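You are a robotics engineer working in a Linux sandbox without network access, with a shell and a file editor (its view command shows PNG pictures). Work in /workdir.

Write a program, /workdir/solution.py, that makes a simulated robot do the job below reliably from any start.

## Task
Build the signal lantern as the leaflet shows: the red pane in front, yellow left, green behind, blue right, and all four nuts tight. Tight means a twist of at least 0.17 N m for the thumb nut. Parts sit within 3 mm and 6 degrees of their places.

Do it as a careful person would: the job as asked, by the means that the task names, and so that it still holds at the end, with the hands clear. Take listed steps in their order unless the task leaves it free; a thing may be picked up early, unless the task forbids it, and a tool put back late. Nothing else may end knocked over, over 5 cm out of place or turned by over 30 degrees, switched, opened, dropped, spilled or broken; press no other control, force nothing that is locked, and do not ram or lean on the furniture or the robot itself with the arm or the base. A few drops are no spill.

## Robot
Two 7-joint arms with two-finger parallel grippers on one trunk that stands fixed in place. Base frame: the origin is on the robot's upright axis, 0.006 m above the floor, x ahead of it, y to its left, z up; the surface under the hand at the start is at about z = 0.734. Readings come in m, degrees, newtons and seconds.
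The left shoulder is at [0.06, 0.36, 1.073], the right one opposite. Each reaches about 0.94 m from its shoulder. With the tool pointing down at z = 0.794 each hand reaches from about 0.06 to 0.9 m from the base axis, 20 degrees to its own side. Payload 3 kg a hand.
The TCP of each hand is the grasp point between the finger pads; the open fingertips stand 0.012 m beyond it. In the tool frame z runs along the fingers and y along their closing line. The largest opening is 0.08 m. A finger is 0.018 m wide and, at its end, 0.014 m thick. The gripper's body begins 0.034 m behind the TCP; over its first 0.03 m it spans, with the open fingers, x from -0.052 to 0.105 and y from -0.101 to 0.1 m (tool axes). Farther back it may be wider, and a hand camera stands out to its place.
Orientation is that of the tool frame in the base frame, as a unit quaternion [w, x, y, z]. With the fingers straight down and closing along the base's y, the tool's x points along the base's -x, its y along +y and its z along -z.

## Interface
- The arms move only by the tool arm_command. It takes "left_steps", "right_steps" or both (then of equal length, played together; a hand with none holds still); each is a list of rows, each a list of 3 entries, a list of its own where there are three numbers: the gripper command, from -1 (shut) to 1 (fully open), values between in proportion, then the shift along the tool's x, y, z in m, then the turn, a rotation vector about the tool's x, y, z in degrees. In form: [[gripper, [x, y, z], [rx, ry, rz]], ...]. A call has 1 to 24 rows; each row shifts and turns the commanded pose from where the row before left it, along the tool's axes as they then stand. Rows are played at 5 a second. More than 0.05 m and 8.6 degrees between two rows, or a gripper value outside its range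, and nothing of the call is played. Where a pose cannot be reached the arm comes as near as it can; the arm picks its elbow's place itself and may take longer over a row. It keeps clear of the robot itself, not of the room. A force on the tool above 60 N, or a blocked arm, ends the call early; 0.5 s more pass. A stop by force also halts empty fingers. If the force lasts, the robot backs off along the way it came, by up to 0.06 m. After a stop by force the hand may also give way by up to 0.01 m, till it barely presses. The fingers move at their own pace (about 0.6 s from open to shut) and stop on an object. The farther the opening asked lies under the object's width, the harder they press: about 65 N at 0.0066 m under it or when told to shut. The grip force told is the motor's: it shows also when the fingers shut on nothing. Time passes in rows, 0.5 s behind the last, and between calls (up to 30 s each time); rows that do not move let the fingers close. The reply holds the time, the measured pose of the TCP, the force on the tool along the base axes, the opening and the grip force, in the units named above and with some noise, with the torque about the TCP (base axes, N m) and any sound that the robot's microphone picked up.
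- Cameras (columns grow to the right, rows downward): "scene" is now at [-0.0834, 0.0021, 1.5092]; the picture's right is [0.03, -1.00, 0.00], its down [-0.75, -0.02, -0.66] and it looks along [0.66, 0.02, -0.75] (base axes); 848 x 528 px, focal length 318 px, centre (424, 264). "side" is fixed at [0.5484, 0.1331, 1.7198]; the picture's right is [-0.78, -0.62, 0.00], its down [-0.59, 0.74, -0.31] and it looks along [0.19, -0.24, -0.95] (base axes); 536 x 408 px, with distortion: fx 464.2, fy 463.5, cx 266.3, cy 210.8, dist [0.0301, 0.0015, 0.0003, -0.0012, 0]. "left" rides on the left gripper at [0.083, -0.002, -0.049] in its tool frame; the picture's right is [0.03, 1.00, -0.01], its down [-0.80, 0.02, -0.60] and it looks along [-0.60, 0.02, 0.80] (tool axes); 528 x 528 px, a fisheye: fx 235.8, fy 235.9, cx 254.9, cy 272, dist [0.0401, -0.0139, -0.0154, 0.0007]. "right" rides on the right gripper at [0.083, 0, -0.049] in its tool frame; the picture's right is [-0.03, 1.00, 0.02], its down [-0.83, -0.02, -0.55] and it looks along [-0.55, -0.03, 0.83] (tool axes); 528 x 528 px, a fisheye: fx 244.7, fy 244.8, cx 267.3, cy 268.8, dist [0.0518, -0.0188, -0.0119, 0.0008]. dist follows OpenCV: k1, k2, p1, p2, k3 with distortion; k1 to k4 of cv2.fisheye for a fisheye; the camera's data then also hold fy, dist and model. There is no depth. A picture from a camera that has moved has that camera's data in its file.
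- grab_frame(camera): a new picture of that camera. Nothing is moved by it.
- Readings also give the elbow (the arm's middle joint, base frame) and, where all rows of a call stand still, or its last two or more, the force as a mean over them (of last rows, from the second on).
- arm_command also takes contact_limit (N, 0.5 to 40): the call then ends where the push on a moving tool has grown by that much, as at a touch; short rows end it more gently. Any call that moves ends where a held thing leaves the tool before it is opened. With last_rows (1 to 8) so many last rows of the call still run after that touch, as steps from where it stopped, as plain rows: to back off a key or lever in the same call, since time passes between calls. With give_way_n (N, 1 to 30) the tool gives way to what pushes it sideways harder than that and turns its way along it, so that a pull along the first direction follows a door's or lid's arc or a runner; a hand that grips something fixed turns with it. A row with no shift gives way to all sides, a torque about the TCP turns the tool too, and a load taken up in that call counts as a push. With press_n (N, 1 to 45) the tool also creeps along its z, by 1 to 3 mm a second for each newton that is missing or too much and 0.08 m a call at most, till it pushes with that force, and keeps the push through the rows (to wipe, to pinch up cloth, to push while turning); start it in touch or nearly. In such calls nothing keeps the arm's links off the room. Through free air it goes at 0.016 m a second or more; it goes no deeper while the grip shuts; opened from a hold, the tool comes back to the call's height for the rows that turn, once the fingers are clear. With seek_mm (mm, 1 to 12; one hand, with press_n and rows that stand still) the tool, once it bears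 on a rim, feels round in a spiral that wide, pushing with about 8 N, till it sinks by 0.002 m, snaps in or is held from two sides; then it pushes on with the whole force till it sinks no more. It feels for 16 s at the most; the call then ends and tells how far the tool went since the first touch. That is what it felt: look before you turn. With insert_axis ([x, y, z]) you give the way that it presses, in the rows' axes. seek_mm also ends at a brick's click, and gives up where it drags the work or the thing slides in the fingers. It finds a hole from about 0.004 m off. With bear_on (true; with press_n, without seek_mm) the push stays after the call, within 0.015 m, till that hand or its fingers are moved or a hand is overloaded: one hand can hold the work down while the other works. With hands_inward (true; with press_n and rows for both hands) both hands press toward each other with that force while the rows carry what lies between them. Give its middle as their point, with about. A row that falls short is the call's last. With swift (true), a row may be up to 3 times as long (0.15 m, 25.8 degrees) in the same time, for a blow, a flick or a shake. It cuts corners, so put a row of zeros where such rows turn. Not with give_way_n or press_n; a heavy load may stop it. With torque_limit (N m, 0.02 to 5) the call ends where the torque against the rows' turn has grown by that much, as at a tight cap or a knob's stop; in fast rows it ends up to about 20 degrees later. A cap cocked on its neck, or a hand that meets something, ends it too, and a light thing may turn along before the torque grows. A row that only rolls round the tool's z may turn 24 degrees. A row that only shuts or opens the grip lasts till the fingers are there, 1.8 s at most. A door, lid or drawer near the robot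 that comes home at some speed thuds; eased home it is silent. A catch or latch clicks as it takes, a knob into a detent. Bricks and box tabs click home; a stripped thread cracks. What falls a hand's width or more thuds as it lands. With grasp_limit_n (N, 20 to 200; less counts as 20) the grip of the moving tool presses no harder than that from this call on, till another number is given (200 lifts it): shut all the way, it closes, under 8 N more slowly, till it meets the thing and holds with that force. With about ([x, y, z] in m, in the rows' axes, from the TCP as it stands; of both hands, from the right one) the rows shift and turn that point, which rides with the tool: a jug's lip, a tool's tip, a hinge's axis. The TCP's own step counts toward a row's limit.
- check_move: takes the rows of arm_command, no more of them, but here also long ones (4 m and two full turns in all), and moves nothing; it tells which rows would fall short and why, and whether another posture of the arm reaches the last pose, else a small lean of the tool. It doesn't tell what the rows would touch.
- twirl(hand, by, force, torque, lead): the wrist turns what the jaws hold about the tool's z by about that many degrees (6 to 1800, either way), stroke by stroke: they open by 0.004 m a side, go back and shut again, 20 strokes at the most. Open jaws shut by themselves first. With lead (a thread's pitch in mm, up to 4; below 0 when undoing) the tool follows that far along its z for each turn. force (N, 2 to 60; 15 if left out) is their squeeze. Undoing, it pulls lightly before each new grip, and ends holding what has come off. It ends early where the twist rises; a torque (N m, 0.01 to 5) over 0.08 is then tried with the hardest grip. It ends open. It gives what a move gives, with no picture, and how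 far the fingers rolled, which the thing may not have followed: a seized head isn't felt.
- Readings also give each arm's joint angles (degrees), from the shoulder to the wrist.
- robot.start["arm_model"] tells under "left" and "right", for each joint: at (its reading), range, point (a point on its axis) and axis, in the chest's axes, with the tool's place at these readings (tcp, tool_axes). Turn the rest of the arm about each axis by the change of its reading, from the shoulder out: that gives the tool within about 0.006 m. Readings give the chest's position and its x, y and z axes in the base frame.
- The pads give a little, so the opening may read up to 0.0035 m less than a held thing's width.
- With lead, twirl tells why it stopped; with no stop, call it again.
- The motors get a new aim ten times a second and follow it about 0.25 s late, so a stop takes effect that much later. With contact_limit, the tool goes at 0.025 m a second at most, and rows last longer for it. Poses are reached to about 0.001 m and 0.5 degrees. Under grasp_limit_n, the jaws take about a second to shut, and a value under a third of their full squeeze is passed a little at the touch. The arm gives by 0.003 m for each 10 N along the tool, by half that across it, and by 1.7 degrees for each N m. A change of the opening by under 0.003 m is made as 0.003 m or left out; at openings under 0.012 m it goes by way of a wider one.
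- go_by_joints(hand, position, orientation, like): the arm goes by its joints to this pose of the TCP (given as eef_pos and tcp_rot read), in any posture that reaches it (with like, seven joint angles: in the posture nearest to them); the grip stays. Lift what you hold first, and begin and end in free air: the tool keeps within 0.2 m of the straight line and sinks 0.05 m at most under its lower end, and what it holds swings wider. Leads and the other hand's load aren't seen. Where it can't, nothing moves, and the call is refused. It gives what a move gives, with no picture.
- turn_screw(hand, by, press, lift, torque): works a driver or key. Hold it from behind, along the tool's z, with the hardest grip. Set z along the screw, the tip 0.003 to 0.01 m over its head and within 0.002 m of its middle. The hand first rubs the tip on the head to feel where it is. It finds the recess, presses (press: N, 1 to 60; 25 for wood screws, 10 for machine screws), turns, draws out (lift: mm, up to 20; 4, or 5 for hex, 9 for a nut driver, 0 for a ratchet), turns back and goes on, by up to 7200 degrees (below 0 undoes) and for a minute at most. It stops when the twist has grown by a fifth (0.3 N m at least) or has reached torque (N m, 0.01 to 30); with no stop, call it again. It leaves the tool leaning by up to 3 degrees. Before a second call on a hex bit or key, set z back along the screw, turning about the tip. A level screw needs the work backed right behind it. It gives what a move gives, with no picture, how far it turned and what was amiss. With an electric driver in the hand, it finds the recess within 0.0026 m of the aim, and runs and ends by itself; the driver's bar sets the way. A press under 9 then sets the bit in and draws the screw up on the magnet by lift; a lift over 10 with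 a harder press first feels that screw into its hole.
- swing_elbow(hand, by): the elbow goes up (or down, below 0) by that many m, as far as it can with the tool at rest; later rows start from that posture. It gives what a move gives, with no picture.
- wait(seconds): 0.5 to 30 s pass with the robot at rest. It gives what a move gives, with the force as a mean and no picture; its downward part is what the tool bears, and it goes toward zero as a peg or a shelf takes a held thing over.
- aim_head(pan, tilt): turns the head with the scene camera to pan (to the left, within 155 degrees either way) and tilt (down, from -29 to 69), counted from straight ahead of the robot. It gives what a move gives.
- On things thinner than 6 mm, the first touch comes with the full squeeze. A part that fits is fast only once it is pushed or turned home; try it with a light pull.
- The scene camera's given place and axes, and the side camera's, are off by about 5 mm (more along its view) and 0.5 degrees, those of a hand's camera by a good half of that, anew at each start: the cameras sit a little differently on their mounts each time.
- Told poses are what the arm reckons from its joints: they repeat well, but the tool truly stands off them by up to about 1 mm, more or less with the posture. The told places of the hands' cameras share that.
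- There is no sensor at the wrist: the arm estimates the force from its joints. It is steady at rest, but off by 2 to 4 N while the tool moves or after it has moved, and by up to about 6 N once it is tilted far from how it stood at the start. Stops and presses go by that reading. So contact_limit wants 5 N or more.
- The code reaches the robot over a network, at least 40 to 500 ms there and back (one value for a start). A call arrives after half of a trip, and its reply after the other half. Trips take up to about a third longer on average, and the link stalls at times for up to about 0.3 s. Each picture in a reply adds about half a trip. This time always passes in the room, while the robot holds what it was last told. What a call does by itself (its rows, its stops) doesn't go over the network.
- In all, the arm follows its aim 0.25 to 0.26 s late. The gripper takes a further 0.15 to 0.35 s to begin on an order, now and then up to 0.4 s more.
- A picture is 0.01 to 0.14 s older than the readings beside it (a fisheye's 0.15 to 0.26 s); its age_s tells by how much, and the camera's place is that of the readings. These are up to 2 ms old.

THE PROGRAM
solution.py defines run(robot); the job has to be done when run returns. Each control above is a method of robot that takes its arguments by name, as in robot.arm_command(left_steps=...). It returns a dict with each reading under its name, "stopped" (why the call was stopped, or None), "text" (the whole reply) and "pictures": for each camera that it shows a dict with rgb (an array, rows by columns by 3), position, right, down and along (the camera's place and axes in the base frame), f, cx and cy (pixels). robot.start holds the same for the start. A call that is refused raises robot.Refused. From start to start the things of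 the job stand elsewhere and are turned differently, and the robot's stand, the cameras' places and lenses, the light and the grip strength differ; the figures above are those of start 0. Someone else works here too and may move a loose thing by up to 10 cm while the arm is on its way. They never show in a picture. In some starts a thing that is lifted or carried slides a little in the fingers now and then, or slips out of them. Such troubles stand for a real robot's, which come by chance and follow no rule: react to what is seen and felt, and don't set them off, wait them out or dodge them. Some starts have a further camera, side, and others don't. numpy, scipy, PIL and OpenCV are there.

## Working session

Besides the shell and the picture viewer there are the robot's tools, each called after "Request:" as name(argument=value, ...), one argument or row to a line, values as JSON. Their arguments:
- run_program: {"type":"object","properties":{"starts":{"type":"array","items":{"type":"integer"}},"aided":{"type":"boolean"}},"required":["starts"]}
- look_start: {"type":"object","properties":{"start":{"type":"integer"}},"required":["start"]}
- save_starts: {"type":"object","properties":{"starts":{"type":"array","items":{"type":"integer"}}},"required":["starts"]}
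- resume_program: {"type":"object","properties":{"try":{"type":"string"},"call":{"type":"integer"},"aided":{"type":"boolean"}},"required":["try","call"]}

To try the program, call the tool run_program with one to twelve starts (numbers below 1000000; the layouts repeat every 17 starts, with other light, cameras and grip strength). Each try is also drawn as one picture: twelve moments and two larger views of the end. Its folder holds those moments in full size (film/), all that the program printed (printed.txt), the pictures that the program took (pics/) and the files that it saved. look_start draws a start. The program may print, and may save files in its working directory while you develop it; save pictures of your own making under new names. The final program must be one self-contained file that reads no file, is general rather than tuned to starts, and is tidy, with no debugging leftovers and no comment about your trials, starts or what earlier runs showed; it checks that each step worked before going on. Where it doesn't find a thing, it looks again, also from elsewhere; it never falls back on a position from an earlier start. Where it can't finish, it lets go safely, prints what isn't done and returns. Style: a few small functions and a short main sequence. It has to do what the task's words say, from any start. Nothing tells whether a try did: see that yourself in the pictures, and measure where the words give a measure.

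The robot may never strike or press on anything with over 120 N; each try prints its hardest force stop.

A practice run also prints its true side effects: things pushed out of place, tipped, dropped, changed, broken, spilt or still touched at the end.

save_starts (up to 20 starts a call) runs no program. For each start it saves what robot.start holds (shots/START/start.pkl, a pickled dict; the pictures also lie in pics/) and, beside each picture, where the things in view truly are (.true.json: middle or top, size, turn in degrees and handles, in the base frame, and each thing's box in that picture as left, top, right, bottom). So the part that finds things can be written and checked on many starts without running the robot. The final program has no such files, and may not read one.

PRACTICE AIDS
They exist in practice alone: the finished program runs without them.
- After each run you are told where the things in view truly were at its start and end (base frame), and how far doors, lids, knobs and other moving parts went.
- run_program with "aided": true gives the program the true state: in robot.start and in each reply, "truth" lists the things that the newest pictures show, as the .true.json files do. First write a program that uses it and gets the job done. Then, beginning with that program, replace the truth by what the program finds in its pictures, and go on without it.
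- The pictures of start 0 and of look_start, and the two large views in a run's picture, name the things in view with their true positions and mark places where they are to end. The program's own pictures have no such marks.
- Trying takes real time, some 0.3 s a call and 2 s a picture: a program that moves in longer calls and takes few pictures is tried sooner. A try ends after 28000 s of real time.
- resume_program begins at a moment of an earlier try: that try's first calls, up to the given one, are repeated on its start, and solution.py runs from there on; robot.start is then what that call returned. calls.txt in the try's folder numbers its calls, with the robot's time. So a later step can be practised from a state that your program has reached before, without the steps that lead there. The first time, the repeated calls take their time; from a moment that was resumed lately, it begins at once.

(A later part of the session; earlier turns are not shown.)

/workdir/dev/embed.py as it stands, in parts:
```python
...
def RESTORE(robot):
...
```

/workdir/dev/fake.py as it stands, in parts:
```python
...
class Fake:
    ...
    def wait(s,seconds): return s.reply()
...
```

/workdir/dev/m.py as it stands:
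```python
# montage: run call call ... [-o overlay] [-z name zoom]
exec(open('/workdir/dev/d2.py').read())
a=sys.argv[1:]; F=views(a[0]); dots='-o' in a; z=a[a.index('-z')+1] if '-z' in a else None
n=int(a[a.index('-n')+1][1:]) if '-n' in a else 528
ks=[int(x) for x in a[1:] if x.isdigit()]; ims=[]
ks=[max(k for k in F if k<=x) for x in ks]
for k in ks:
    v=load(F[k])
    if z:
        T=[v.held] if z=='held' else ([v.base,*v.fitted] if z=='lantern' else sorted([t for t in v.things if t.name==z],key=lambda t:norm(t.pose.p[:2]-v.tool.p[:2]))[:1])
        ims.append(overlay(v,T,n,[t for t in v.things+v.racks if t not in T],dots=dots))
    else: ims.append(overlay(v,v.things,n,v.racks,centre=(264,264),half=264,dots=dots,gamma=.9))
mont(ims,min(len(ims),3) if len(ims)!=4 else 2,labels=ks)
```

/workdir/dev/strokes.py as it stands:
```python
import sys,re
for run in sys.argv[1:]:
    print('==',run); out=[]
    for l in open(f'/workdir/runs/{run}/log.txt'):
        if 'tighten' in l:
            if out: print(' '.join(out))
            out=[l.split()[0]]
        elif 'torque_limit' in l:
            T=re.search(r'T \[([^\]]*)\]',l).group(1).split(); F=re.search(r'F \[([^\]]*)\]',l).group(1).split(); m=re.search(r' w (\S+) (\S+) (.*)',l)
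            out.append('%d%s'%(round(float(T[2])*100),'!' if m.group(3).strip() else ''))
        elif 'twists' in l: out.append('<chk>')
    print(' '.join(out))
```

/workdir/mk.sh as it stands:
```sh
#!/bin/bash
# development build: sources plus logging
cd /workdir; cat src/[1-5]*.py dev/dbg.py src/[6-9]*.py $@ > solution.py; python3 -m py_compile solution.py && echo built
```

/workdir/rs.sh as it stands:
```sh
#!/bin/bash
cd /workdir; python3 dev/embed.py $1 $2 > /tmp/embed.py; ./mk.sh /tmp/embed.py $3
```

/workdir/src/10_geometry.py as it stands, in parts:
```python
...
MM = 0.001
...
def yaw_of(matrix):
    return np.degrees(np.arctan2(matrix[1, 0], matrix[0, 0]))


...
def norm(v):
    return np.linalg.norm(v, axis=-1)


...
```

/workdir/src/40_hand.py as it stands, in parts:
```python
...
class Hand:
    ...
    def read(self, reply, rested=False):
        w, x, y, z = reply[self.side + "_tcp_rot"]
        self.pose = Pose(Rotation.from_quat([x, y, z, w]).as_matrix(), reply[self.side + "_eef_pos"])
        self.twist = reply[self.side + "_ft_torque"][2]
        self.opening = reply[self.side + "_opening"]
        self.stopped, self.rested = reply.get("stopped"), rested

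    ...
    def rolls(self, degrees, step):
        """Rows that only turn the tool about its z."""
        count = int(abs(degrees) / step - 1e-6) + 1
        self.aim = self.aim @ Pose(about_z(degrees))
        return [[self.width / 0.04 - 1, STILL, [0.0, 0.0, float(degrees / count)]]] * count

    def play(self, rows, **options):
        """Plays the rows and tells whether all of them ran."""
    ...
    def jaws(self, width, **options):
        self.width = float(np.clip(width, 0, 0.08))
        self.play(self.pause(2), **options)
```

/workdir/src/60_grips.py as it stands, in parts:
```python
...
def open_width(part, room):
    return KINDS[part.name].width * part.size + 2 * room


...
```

```bash
cd /workdir && grep -E 'tighten|twists|tight ' runs/017_start12/log.txt | cut -c1-250; python3 dev/strokes.py 017_start12 | cut -c1-400; awk -F'[][]' '$2>=255 && $2<=262' runs/017_start10/log.txt | cut -c1-250
```

```text
[507] tighten left 54 -54 25.0621
[547] twists -0.08 [ 0.06  0.27  0.16  0.08  0.09  0.29 -0.04  0.09  0.17 -0.01 -0.08  0.11  0.13  0.    0.14 -0.06  0.08 -0.01 -0.14 -0.02 -0.04  0.1 ]
[596] twists -0.08 [ 0.21  0.15  0.18 -0.05  0.2   0.09  0.14  0.12  0.17  0.16  0.21 -0.01 -0.05  0.03 -0.02 -0.08  0.13  0.09  0.07  0.06  0.23  0.15  0.08  0.1   0.26]
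[610] twists -0.08 [0.34 0.36 0.58 0.57]
[610] tight 2052
[652] tighten right 54 -54 50.9506
[724] twists -0.26 [ 0.05  0.18  0.16  0.24  0.31  0.25  0.29  0.23  0.29  0.33  0.27  0.19  0.13  0.06  0.02 -0.05  0.14  0.23  0.31  0.34  0.34  0.4 ]
[724] tight 2052
[763] tighten right 54 -54 -45.5545
[825] twists -0.27 [-0.04  0.01  0.02 -0.05 -0.03 -0.08 -0.07 -0.05 -0.15 -0.08 -0.18 -0.22 -0.1  -0.07  0.05 -0.02  0.04 -0.05]
[843] twists -0.27 [-0.07  0.01  0.14  0.15  0.11  0.07  0.38  0.26  0.44  0.44]
[843] tight 2052
[919] tighten left 54 -54 -69.0996
[985] twists 0.005 [ 0.225  0.215  0.245  0.385  0.285  0.175  0.175  0.165  0.075  0.125 -0.135  0.035 -0.045  0.325  0.315  0.395  0.255  0.405]
[985] tight 2052
== 017_start12
[507] -6 -8 -11 -23 0! <chk> -2 -9 -15 -10 -10 -9 -3 -4 2 -8 13! <chk> 2 -11 10 -13! <chk>
[652] -16 -26 -26 -24 -34 -31 -19 -23 -27 -23 -31 -26 -40 -42 -21 -14 -12 -37 -41 -14! <chk>
[763] -28 -29 -38 -6 -22 -33 -31 -19 -32 -21 -27 -27 -23 -37 -23 -30 -10! <chk> -24 -16 -42! <chk>
[919] 0 7 11 3 10 1 13 1 -19 -2 6 -10 -6 11 -5 -8 13 0 -8 -7! <chk>
[255]    . arm_command right {'contact_limit': 10} p [600.3 -26.2 879.2] F [-0.1 -0.7  1.6] T [0.32 0.01 0.18] w 0.0108 0.0 
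[260] sight [ 0.    0.    0.    0.    0.    0.   -0.   -0.03  0.06 -0.02  0.01 -0.82  0.65] 0.8 [0.86 0.78 0.91 0.66 0.9  0.41 0.89 0.8  0.77 0.76]
[260]      base vs truth [ 0.1 -0.2  0.8] yaw 121.3/121.0 tilt 0.0/0 | held None
[260] fitted? yellow 0.3119 [ 0.467 -0.786 -0.   ] [0] vs truth [ 0.7 -1.3  0.4] yaw 29.1/32.0 tilt 0.0/0
[260] TROUBLE the yellow is not seen in its place
```

```bash
cd /workdir && awk -F'[][]' '$2>=686 && $2<=728' runs/017_start12/log.txt | grep -v play | cut -c1-230 | sed 's/arm_command//; s/contact_limit/cl/'; cat dev/embed.py; grep -B1 "grasp_limit_n': 200" runs/017_start12/log.txt | cut -c1-150
```

```text
[686]    .  right {'torque_limit': 0.3} p [585.2  41.  865.7] F [-1.4 -4.6  0.5] T [-0.01 -0.07 -0.4 ] w 0.0214 39.2 
[687]    .  right {'grasp_limit_n': 40} p [585.7  41.4 866.2] F [ 0.9 -0.4 -0.1] T [-0.11  0.11 -0.09] w 0.0214 38.5 
[688]    .  right {'torque_limit': 0.3} p [585.2  41.  866.1] F [-2.7 -3.5  4.2] T [ 0.05  0.07 -0.42] w 0.0214 38.4 
[689]    .  right {'grasp_limit_n': 40} p [585.6  41.4 865.7] F [-0.3 -0.9  0.3] T [-0.08  0.04 -0.13] w 0.0214 36.3 
[690]    .  right {'torque_limit': 0.3} p [585.2  41.1 865.5] F [-1.9 -2.9  2.5] T [ 0.18  0.05 -0.21] w 0.0214 36.4 
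[691]    .  right {'grasp_limit_n': 40} p [585.1  41.5 864.7] F [ 0.6 -0.5 -0.6] T [ 0.15  0.14 -0.14] w 0.0214 36.7 
[692]    .  right {'torque_limit': 0.3} p [585.3  41.7 864.6] F [ 0.5 -1.7 -0.7] T [-0.02  0.22 -0.14] w 0.0214 37.6 
[693]    .  right {'grasp_limit_n': 40} p [585.1  41.7 864.8] F [ 0.9 -1.4 -0.7] T [-0.13  0.03 -0.26] w 0.0214 38.8 
[694]    .  right {'torque_limit': 0.3} p [585.3  41.9 864.6] F [ 0.8 -0.6  3.2] T [ 0.03  0.2  -0.12] w 0.0214 38.3 
[695]    .  right {'grasp_limit_n': 40} p [585.2  41.6 864.5] F [ 0.3 -0.5 -1. ] T [-0.01  0.07 -0.22] w 0.0214 38.4 
[696]    .  right {'torque_limit': 0.3} p [585.3  41.7 864.2] F [ 0.2 -0.8 -0.3] T [-0.02  0.02 -0.37] w 0.0214 38.7 
[697]    .  right {'grasp_limit_n': 40} p [585.8  41.6 864.4] F [ 1.3 -0.4 -0.2] T [-0.17  0.   -0.29] w 0.0214 38.1 
[698]    .  right {'torque_limit': 0.3} p [585.3  41.1 864.4] F [-0.3 -0.2  1.6] T [ 0.06  0.15 -0.41] w 0.0214 37.8 
[699]    .  right {'grasp_limit_n': 40} p [585.6  41.5 864.1] F [-0.2 -3.   0.5] T [ 0.19  0.02 -0.27] w 0.0214 38.7 
[700]    .  right {'torque_limit': 0.3} p [585.5  41.1 863.7] F [-0.8 -0.2 -0.2] T [ 0.11  0.01 -0.14] w 0.0208 35.2 stopped in row 8 (right hand): the torque grew by the amount asked; the commanded pose is now the meas
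[701]    .  right {'grasp_limit_n': 40} p [585.4  42.  864.7] F [ 0.8 -1.2 -0.4] T [ 0.48  0.04 -0.19] w 0.0211 38.3 
[702]    .  right {'grasp_limit_n': 200} p [585.4  42.  864.7] F [-1.1 -2.9  1.3] T [ 0.24  0.09 -0.34] w 0.0211 49.9 
[724] twists -0.26 [ 0.05  0.18  0.16  0.24  0.31  0.25  0.29  0.23  0.29  0.33  0.27  0.19  0.13  0.06  0.02 -0.05  0.14  0.23  0.31  0.34  0.34  0.4 ]
[724] tight 2052
[726]    .  right {'cl': 10} p [585.3  42.5 890.3] F [ 0.6 -1.1 -0.6] T [-0.07  0.06 -0.42] w 0.0298 0.1 
import sys,pickle,base64,glob
run,call=sys.argv[1],int(sys.argv[2])
f=max(f for f in glob.glob(f'/workdir/runs/{run}/v*.pkl') if int(f[-8:-4])<=call)
r=pickle.load(open(f,'rb'))
for k in ('pic','png','truth'): r.pop(k)
print('_REC=%r'%base64.b64encode(pickle.dumps(r)))
print('''
def RESTORE(robot):
    import base64
    r=pickle.loads(base64.b64decode(_REC)); s=r['size']; robot=_Spy(robot)
    mk=lambda n,p:Thing(n,KINDS[n].shape,Pose(*p),s)
    b=Bench.__new__(Bench); b.level,b.size=r['level'],s; b.base=r['base'] and mk('base',r['base'])
    b.loose,b.fitted=([mk(*x) for x in r[k]] for k in ('loose','fitted')); b.fixed=[Thing('leaflet',Shape(),Pose(*p)) for p,_ in r['fixed']]; b.fixed[0].shape.boxes=r['fixed'][0][1]; b.tight=[]
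    b.rim=r['rim']; b.hands=[]
    b.__dict__.update(r.get('more',{}))
    now=robot.wait(seconds=0.5)
    for side,h in zip(('left','right'),r['hands']):
        H=Hand.__new__(Hand); H.robot,H.side,H.sign=robot,side,1 if side=='left' else -1
        H.shoulder=np.array([.06,.36*H.sign,1.073]); H.read(now); H.aim=H.pose; H.width=h['width']
        H.camera_error=Pose(*h['error']); H.camera=h['camera']; H.held=h['held'] and mk(*h['held']); b.hands.append(H)
    _STATE['bench']=b
    return b
''')
[47]    . arm_command right {'contact_limit': 8} p [699.6 -87.4 762.7] F [0.4 0.3 0.8] T [-0.15  0.07  0.01] w 0.063 0.1 
[48]    . arm_command right {'grasp_limit_n': 200} p [699.3 -86.5 763.3] F [ 0.8 -0.2  1.9] T [-0.11  0.56  0.2 ] w 0.0464 50.0 
--
[524]    . arm_command left {'grasp_limit_n': 40} p [496.  137.9 868.4] F [ 0.7 -1.   1.1] T [-0.2   0.17  0.02] w 0.0206 39.8 
[525]    . arm_command left {'grasp_limit_n': 200} p [496.  137.9 868.4] F [ 0.6 -1.1  1.1] T [-0.22  0.18  0.01] w 0.0205 49.5 
--
[570]    . arm_command left {'grasp_limit_n': 40} p [495.8 138.  865.8] F [-0.9  1.1  1.3] T [-0.25  0.05  0.02] w 0.0214 37.5 
[571]    . arm_command left {'grasp_limit_n': 200} p [495.8 138.  865.8] F [-0.8  0.8  1.1] T [-0.22  0.06  0.02] w 0.0211 49.5 
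--
[605]    . arm_command left {'grasp_limit_n': 40} p [495.7 138.3 865.7] F [-1.2 -0.6  2. ] T [ 0.13 -0.07 -0.15] w 0.021 37.8 
[606]    . arm_command left {'grasp_limit_n': 200} p [495.7 138.3 865.7] F [-0.8 -0.5  1.8] T [-0.04 -0.12  0.02] w 0.0208 50.0 
--
[701]    . arm_command right {'grasp_limit_n': 40} p [585.4  42.  864.7] F [ 0.8 -1.2 -0.4] T [ 0.48  0.04 -0.19] w 0.0211 38.3 
[702]    . arm_command right {'grasp_limit_n': 200} p [585.4  42.  864.7] F [-1.1 -2.9  1.3] T [ 0.24  0.09 -0.34] w 0.0211 49.9 
--
[806]    . arm_command right {'grasp_limit_n': 40} p [491.2  44.7 865.3] F [-3.2 -1.3 -0.3] T [-0.08 -0.14 -0.38] w 0.0213 38.4 
[807]    . arm_command right {'grasp_limit_n': 200} p [491.2  44.7 865.3] F [-3.2 -1.4 -0.2] T [-0.09 -0.12 -0.38] w 0.0211 49.5 
--
[832]    . arm_command right {'grasp_limit_n': 40} p [491.2  45.8 865.2] F [-0.5 -0.5 -0.8] T [ 0.25 -0.1  -0.25] w 0.0211 38.3 
[833]    . arm_command right {'grasp_limit_n': 200} p [491.2  45.8 865.1] F [ 0.5 -0.4 -0.9] T [ 0.11  0.1  -0.4 ] w 0.021 49.2 
--
[966]    . arm_command left {'grasp_limit_n': 40} p [588.6 134.8 865. ] F [-0.9 -0.3  2.5] T [-0.35 -0.1   0.05] w 0.0214 36.2 
[967]    . arm_command left {'grasp_limit_n': 200} p [588.6 134.8 865. ] F [ 1.8 -0.5  1.7] T [-0.4   0.29  0.04] w 0.0211 49.4 
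```

```bash
cd /workdir && cat > /tmp/x.py <<'E'
def run(robot):
    b=RESTORE(robot); h=b.hands[1]; h.width=0; nut=[p for p in b.fitted if p.name=='nut'][-1]
    def yaw():
        r=h.robot.grab_frame(camera='right'); T=r['truth']
        n=min([t for t in T if 'nut' in t['name']],key=lambda t:norm(h.pose.p-t['centre'])); ba=[t for t in T if 'base' in t['name'] or 'roof' in t['name']][0]
        return n['yaw'],ba['yaw'],round(yaw_of(h.pose.R),1)
    print(yaw())
    for k in range(10):
        T=[]
        for i in range(3):
            h.play(h.rolls(2,2)); T.append((h.twist,round(h.opening*1000,1)))
        h.read(h.robot.wait(seconds=1)); w=h.twist; y=yaw()
        h.jaws(open_width(nut,4*MM)); o=h.twist; y2=yaw()
        h.jaws(0,grasp_limit_n=200); c=h.twist
        print(T,'wait',w,y,'open',o,y2,'shut',c,h.opening,yaw())
E
./rs.sh 017_start12 702 /tmp/x.py
```

```text
built
```

Request:
resume_program(
  try="017_start12",
  call=702,
  aided=true,
)

```text
start 12: the program ran to its end; ended at 1416 s after 92 calls; force stops 0; side effects: lantern nut1 is still touched; picture: runs/018_start12/film.png
truly, at the start (base frame, m): lantern base middle [0.699, -0.087, 0.796], turned -92.0 degrees; lantern candle middle [0.878, -0.076, 0.76], turned -19.0 degrees; corner post middle [0.836, 0.235, 0.789], turned 101.0 degrees; corner post middle [0.843, 0.185, 0.789], turned 99.0 degrees; corner post middle [0.851, 0.134, 0.789], turned 99.0 degrees; corner post middle [0.859, 0.083, 0.789], turned 99.0 degrees; blue pane middle [0.787, -0.369, 0.788], turned 87.0 degrees; red pane middle [0.793, -0.261, 0.788], turned -93.0 degrees; green pane middle [0.849, -0.264, 0.788], turned -93.0 degrees; yellow pane middle [0.843, -0.372, 0.788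], turned 87.0 degrees; lantern roof middle [0.522, -0.123, 0.769], turned 131.0 degrees; thumb nut middle [0.683, 0.067, 0.741], turned -110.0 degrees; thumb nut middle [0.743, 0.073, 0.741], turned -60.0 degrees; thumb nut middle [0.767, 0.191, 0.741], turned -100.0 degrees; thumb nut middle [0.727, 0.134, 0.741], turned -48.0 degrees; pane rack middle [0.818, -0.317, 0.746], turned -93.0 degrees
truly, at the end (base frame, m): lantern base middle [0.54, 0.09, 0.796], turned -92.0 degrees; lantern candle middle [0.541, 0.09, 0.775], turned 40.0 degrees; corner post middle [0.492, 0.045, 0.798], turned 88.0 degrees; corner post middle [0.496, 0.138, 0.798], turned 88.0 degrees; corner post middle [0.589, 0.135, 0.798], turned 88.0 degrees; corner post middle [0.585, 0.042, 0.798], turned 178.0 degrees; blue pane middle [0.539, 0.044, 0.797], turned -2.0 degrees; red pane middle [0.495, 0.091, 0.797], turned -92.0 degrees; green pane middle [0.587, 0.089, 0.797], turned -92.0 degrees; yellow pane middle [0.542, 0.137, 0.797], turned 178.0 degrees; lantern roof middle [0.54, 0.09, 0.882], turned 88.0 degrees; thumb nut middle [0.683, 0.067, 0.741], turned -110.0 degrees; thumb nut middle [0.585, 0.041, 0.857], turned -49.0 degrees; thumb nut middle [0.767, 0.191, 0.741], turned -100.0 degrees; thumb nut middle [0.495, 0.138, 0.857], turned -31.0 degrees; post rack middle [0.847, 0.159, 0.745], turned -81.0 degrees
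(-19.0, -92.0, np.float64(7.7))
[(-0.2, 21.1), (-0.17, 21.1), (-0.13, 21.1)] wait -0.22 (-25.0, -92.0, np.float64(1.8)) open -0.32 (-25.0, -92.0, np.float64(1.4)) shut -0.18 0.0211 (-25.0, -92.0, np.float64(1.4))
[(-0.12, 21.1), (-0.16, 21.1), (-0.12, 21.1)] wait -0.28 (-30.0, -92.0, np.float64(-4.2)) open -0.42 (-30.0, -92.0, np.float64(-4.7)) shut -0.35 0.0211 (-30.0, -92.0, np.float64(-4.6))
[(-0.1, 21.1), (-0.22, 21.1), (-0.05, 21.1)] wait -0.27 (-36.0, -92.0, np.float64(-10.3)) open -0.4 (-36.0, -92.0, np.float64(-10.4)) shut -0.24 0.0211 (-36.0, -92.0, np.float64(-10.3))
[(-0.1, 21.1), (-0.07, 21.1), (-0.25, 21.3)] wait -0.47 (-37.0, -92.0, np.float64(-16.2)) open -0.47 (-38.0, -92.0, np.float64(-16.4)) shut -0.52 0.0213 (-38.0, -92.0, np.float64(-16.4))
[(-0.22, 21.3), (-0.22, 21.3), (-0.17, 21.3)] wait -0.33 (-38.0, -92.0, np.float64(-22.3)) open -0.32 (-38.0, -92.0, np.float64(-22.4)) shut -0.37 0.0213 (-38.0, -92.0, np.float64(-22.4))
[(-0.2, 21.3), (-0.2, 21.1), (-0.2, 21.1)] wait -0.39 (-38.0, -92.0, np.float64(-28.6)) open -0.29 (-38.0, -92.0, np.float64(-28.6)) shut -0.41 0.021 (-38.0, -92.0, np.float64(-28.7))
[(-0.28, 21.0), (-0.42, 20.6), (-0.37, 20.6)] wait -0.42 (-38.0, -92.0, np.float64(-34.6)) open -0.36 (-38.0, -92.0, np.float64(-34.6)) shut -0.49 0.0206 (-38.0, -92.0, np.float64(-34.7))
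[(-0.2, 20.6), (-0.13, 20.5), (-0.05, 20.6)] wait -0.19 (-38.0, -92.0, np.float64(-40.2)) open -0.34 (-38.0, -92.0, np.float64(-40.2)) shut -0.37 0.0206 (-38.0, -92.0, np.float64(-40.2))
[(0.0, 20.6), (0.06, 20.6), (0.06, 20.6)] wait -0.29 (-43.0, -92.0, np.float64(-46.2)) open -0.38 (-43.0, -92.0, np.float64(-46.8)) shut -0.38 0.0206 (-43.0, -92.0, np.float64(-46.7))
[(0.02, 20.6), (0.05, 20.6), (-0.01, 20.6)] wait -0.14 (-48.0, -92.0, np.float64(-52.2)) open -0.42 (-49.0, -92.0, np.float64(-52.5)) shut -0.26 0.0206 (-49.0, -92.0, np.float64(-52.3))
```

```bash
cd /workdir && grep -E 'twists' runs/016_start5/log.txt runs/016_start0/log.txt | cut -c1-330 | head -20; grep -h -A8 'take base' runs/016_start*/log.txt | grep "limit': 35" | cut -c1-150; python3 dev/m.py 017_start10 258 260 -o -z lantern
```

```text
runs/016_start5/log.txt:[490] twists [-0.01 -0.05 -0.03  0.01  0.   -0.01  0.05  0.15  0.08  0.06  0.03  0.03  0.    0.07  0.02  0.02  0.03  0.04  0.03  0.01 -0.06 -0.01]
runs/016_start5/log.txt:[595] twists [0.05 0.   0.17 0.06 0.08 0.1  0.14 0.14 0.1  0.14 0.13 0.17 0.13 0.13 0.13 0.02 0.07 0.04 0.2  0.18 0.19 0.21]
runs/016_start5/log.txt:[611] twists [0.35 0.37 0.5  0.41]
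runs/016_start5/log.txt:[762] twists [-0.13 -0.09 -0.08 -0.06 -0.06 -0.11 -0.07 -0.08 -0.04 -0.06 -0.08 -0.08 -0.08 -0.02 -0.06 -0.13 -0.13 -0.08 -0.08 -0.11 -0.11 -0.11]
runs/016_start5/log.txt:[793] twists [0.18 0.17 0.09 0.16 0.25 0.21 0.25 0.21 0.34 0.22 0.22 0.28 0.1  0.31 0.33 0.23 0.27 0.25 0.28 0.31 0.42 0.37]
runs/016_start5/log.txt:[969] twists [-0.08 -0.09 -0.1  -0.13 -0.15 -0.18 -0.19 -0.14 -0.12 -0.08 -0.11 -0.11 -0.09 -0.12 -0.11 -0.08 -0.09 -0.1  -0.08 -0.03  0.04  0.03]
runs/016_start5/log.txt:[1000] twists [0.15 0.15 0.27 0.26 0.13 0.37 0.37 0.22 0.22 0.33 0.3  0.28 0.35 0.38 0.15 0.35 0.12 0.37 0.13 0.3  0.17 0.33]
runs/016_start5/log.txt:[1020] twists [0.18 0.24 0.36 0.39 0.37 0.28 0.28 0.16 0.21 0.43 0.21 0.24 0.54 0.51]
runs/016_start0/log.txt:[542] twists [-0.08 -0.01  0.04 -0.12  0.11  0.09 -0.01  0.17 -0.2  -0.19 -0.18 -0.13  0.32  0.15 -0.15  0.38  0.11 -0.08  0.12  0.54  0.27  0.46]
runs/016_start0/log.txt:[709] twists [ 0.07  0.05 -0.03  0.27  0.06  0.14  0.15  0.26  0.29  0.12  0.24  0.08  0.2   0.3   0.24  0.52  0.43  0.46]
runs/016_start0/log.txt:[868] twists [0.1  0.2  0.16 0.01 0.09 0.22 0.15 0.19 0.33 0.21 0.03 0.3  0.39 0.4  0.27 0.37 0.55]
runs/016_start0/log.txt:[1041] twists [-0.04 -0.06  0.02 -0.04  0.   -0.06 -0.11 -0.08 -0.05 -0.1  -0.11 -0.01  0.01  0.   -0.02 -0.04 -0.11 -0.15 -0.14 -0.09 -0.14 -0.07]
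runs/016_start0/log.txt:[1130] twists [-0.04 -0.07 -0.04 -0.02  0.01  0.04 -0.02  0.04  0.1   0.1   0.    0.02 -0.01 -0.04 -0.14 -0.12 -0.13 -0.1  -0.06 -0.04 -0.1  -0.09]
runs/016_start0/log.txt:[1146] twists [0.1  0.33 0.45 0.16 0.26 0.36 0.41 0.25 0.32 0.56]
runs/016_start0/log.txt:[1167] twists [0.39 0.47 0.51 0.51]
runs/016_start0/log.txt:[1188] twists [0.41 0.3  0.33 0.35 0.46 0.47]
runs/016_start0/log.txt:[1203] twists [0.5  0.29 0.47 0.55]
[37]    . arm_command right {'contact_limit': 35} p [714.9 -35.5 790.9] F [  1.1   1.1 -14.7] T [-0.07  0.18 -0.01] w 0.0462 65.2 
[36]    . arm_command left {'contact_limit': 35} p [649.3 -42.9 800.3] F [ -0.1   0.1 -19. ] T [-0.09  0.01 -0.04] w 0.0464 64.5 
[36]    . arm_command right {'contact_limit': 35} p [ 771.7 -118.1  798.2] F [ -0.1   1.1 -15.3] T [-0.18  0.07 -0.1 ] w 0.0512 55.8 
[37]    . arm_command right {'contact_limit': 35} p [ 520.9 -168.9  796.4] F [-0.2  0.9 -9.8] T [-0.06 -0.13 -0.05] w 0.0473 57.9 
```

View /workdir/pics/a.png

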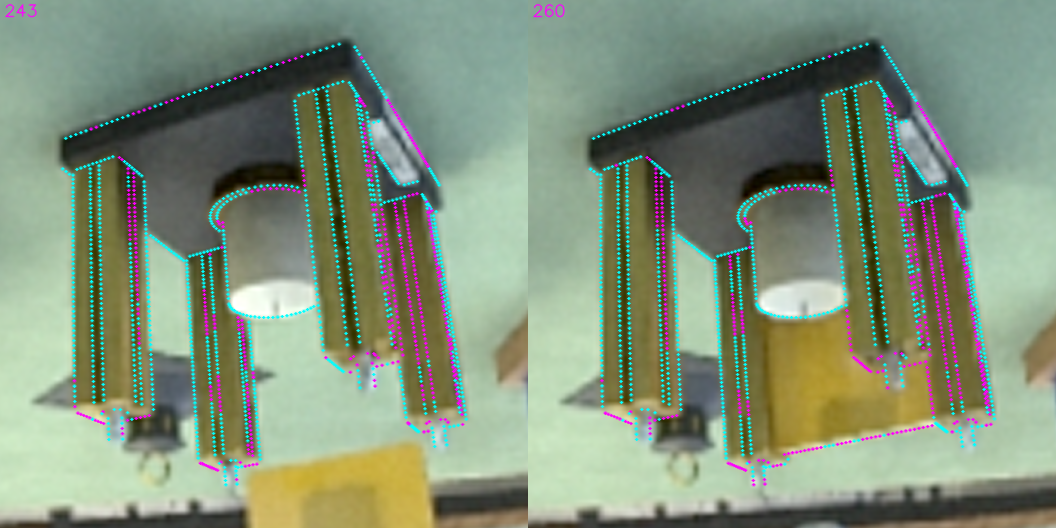

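```bash
cd /workdir && grep -n 'held thing left' runs/017_start7/log.txt | cut -c1-60; awk -F'[][]' '$2>=724 && $2<=745' runs/017_start7/log.txt | grep -v -E 'sight|cand' | cut -c1-230 | sed 's/arm_command//; s/contact_limit/cl/'; grep -h -E "slide" runs/016_*/log.txt runs/017_*/log.txt | wc -l; grep -h -i -E 'sound|heard|thud|click' runs/01[67]_*/log.txt | cut -c1-250 | head
```

```text
569:[735]    . arm_command right {} p [ 548.6 -276.  1033. ]
570:[735] TROUBLE the right hand was stopped: stopped in row
[724]    .  right {'cl': 40} p [456.6  65.6 944.1] F [-0.4 -0.1  0.7] T [-0.01 -0.05 -0.1 ] w 0.003 45.4 
[724] TROUBLE the blue does not go into its place
[726]    .  right {'cl': 30} p [456.6  65.1 979.9] F [-0.7  0.  -0.8] T [-0.08 -0.01 -0.12] w 0.003 45.7 
[735]    .  right {} p [ 548.6 -276.  1033. ] F [-0.1  0.2  2.2] T [-0.14  0.12 -0.11] w 0.0 22.0 heard: thud | stopped in row 10 (right hand): the held thing left the tool; the commanded pose is now the measured one
[735] TROUBLE the right hand was stopped: stopped in row 10 (right hand): the held thing left the tool; the commanded pose is now the measured one
250
[735]    . arm_command right {} p [ 548.6 -276.  1033. ] F [-0.1  0.2  2.2] T [-0.14  0.12 -0.11] w 0.0 22.0 heard: thud | stopped in row 10 (right hand): the held thing left the tool; the commanded pose is now the measured one
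```

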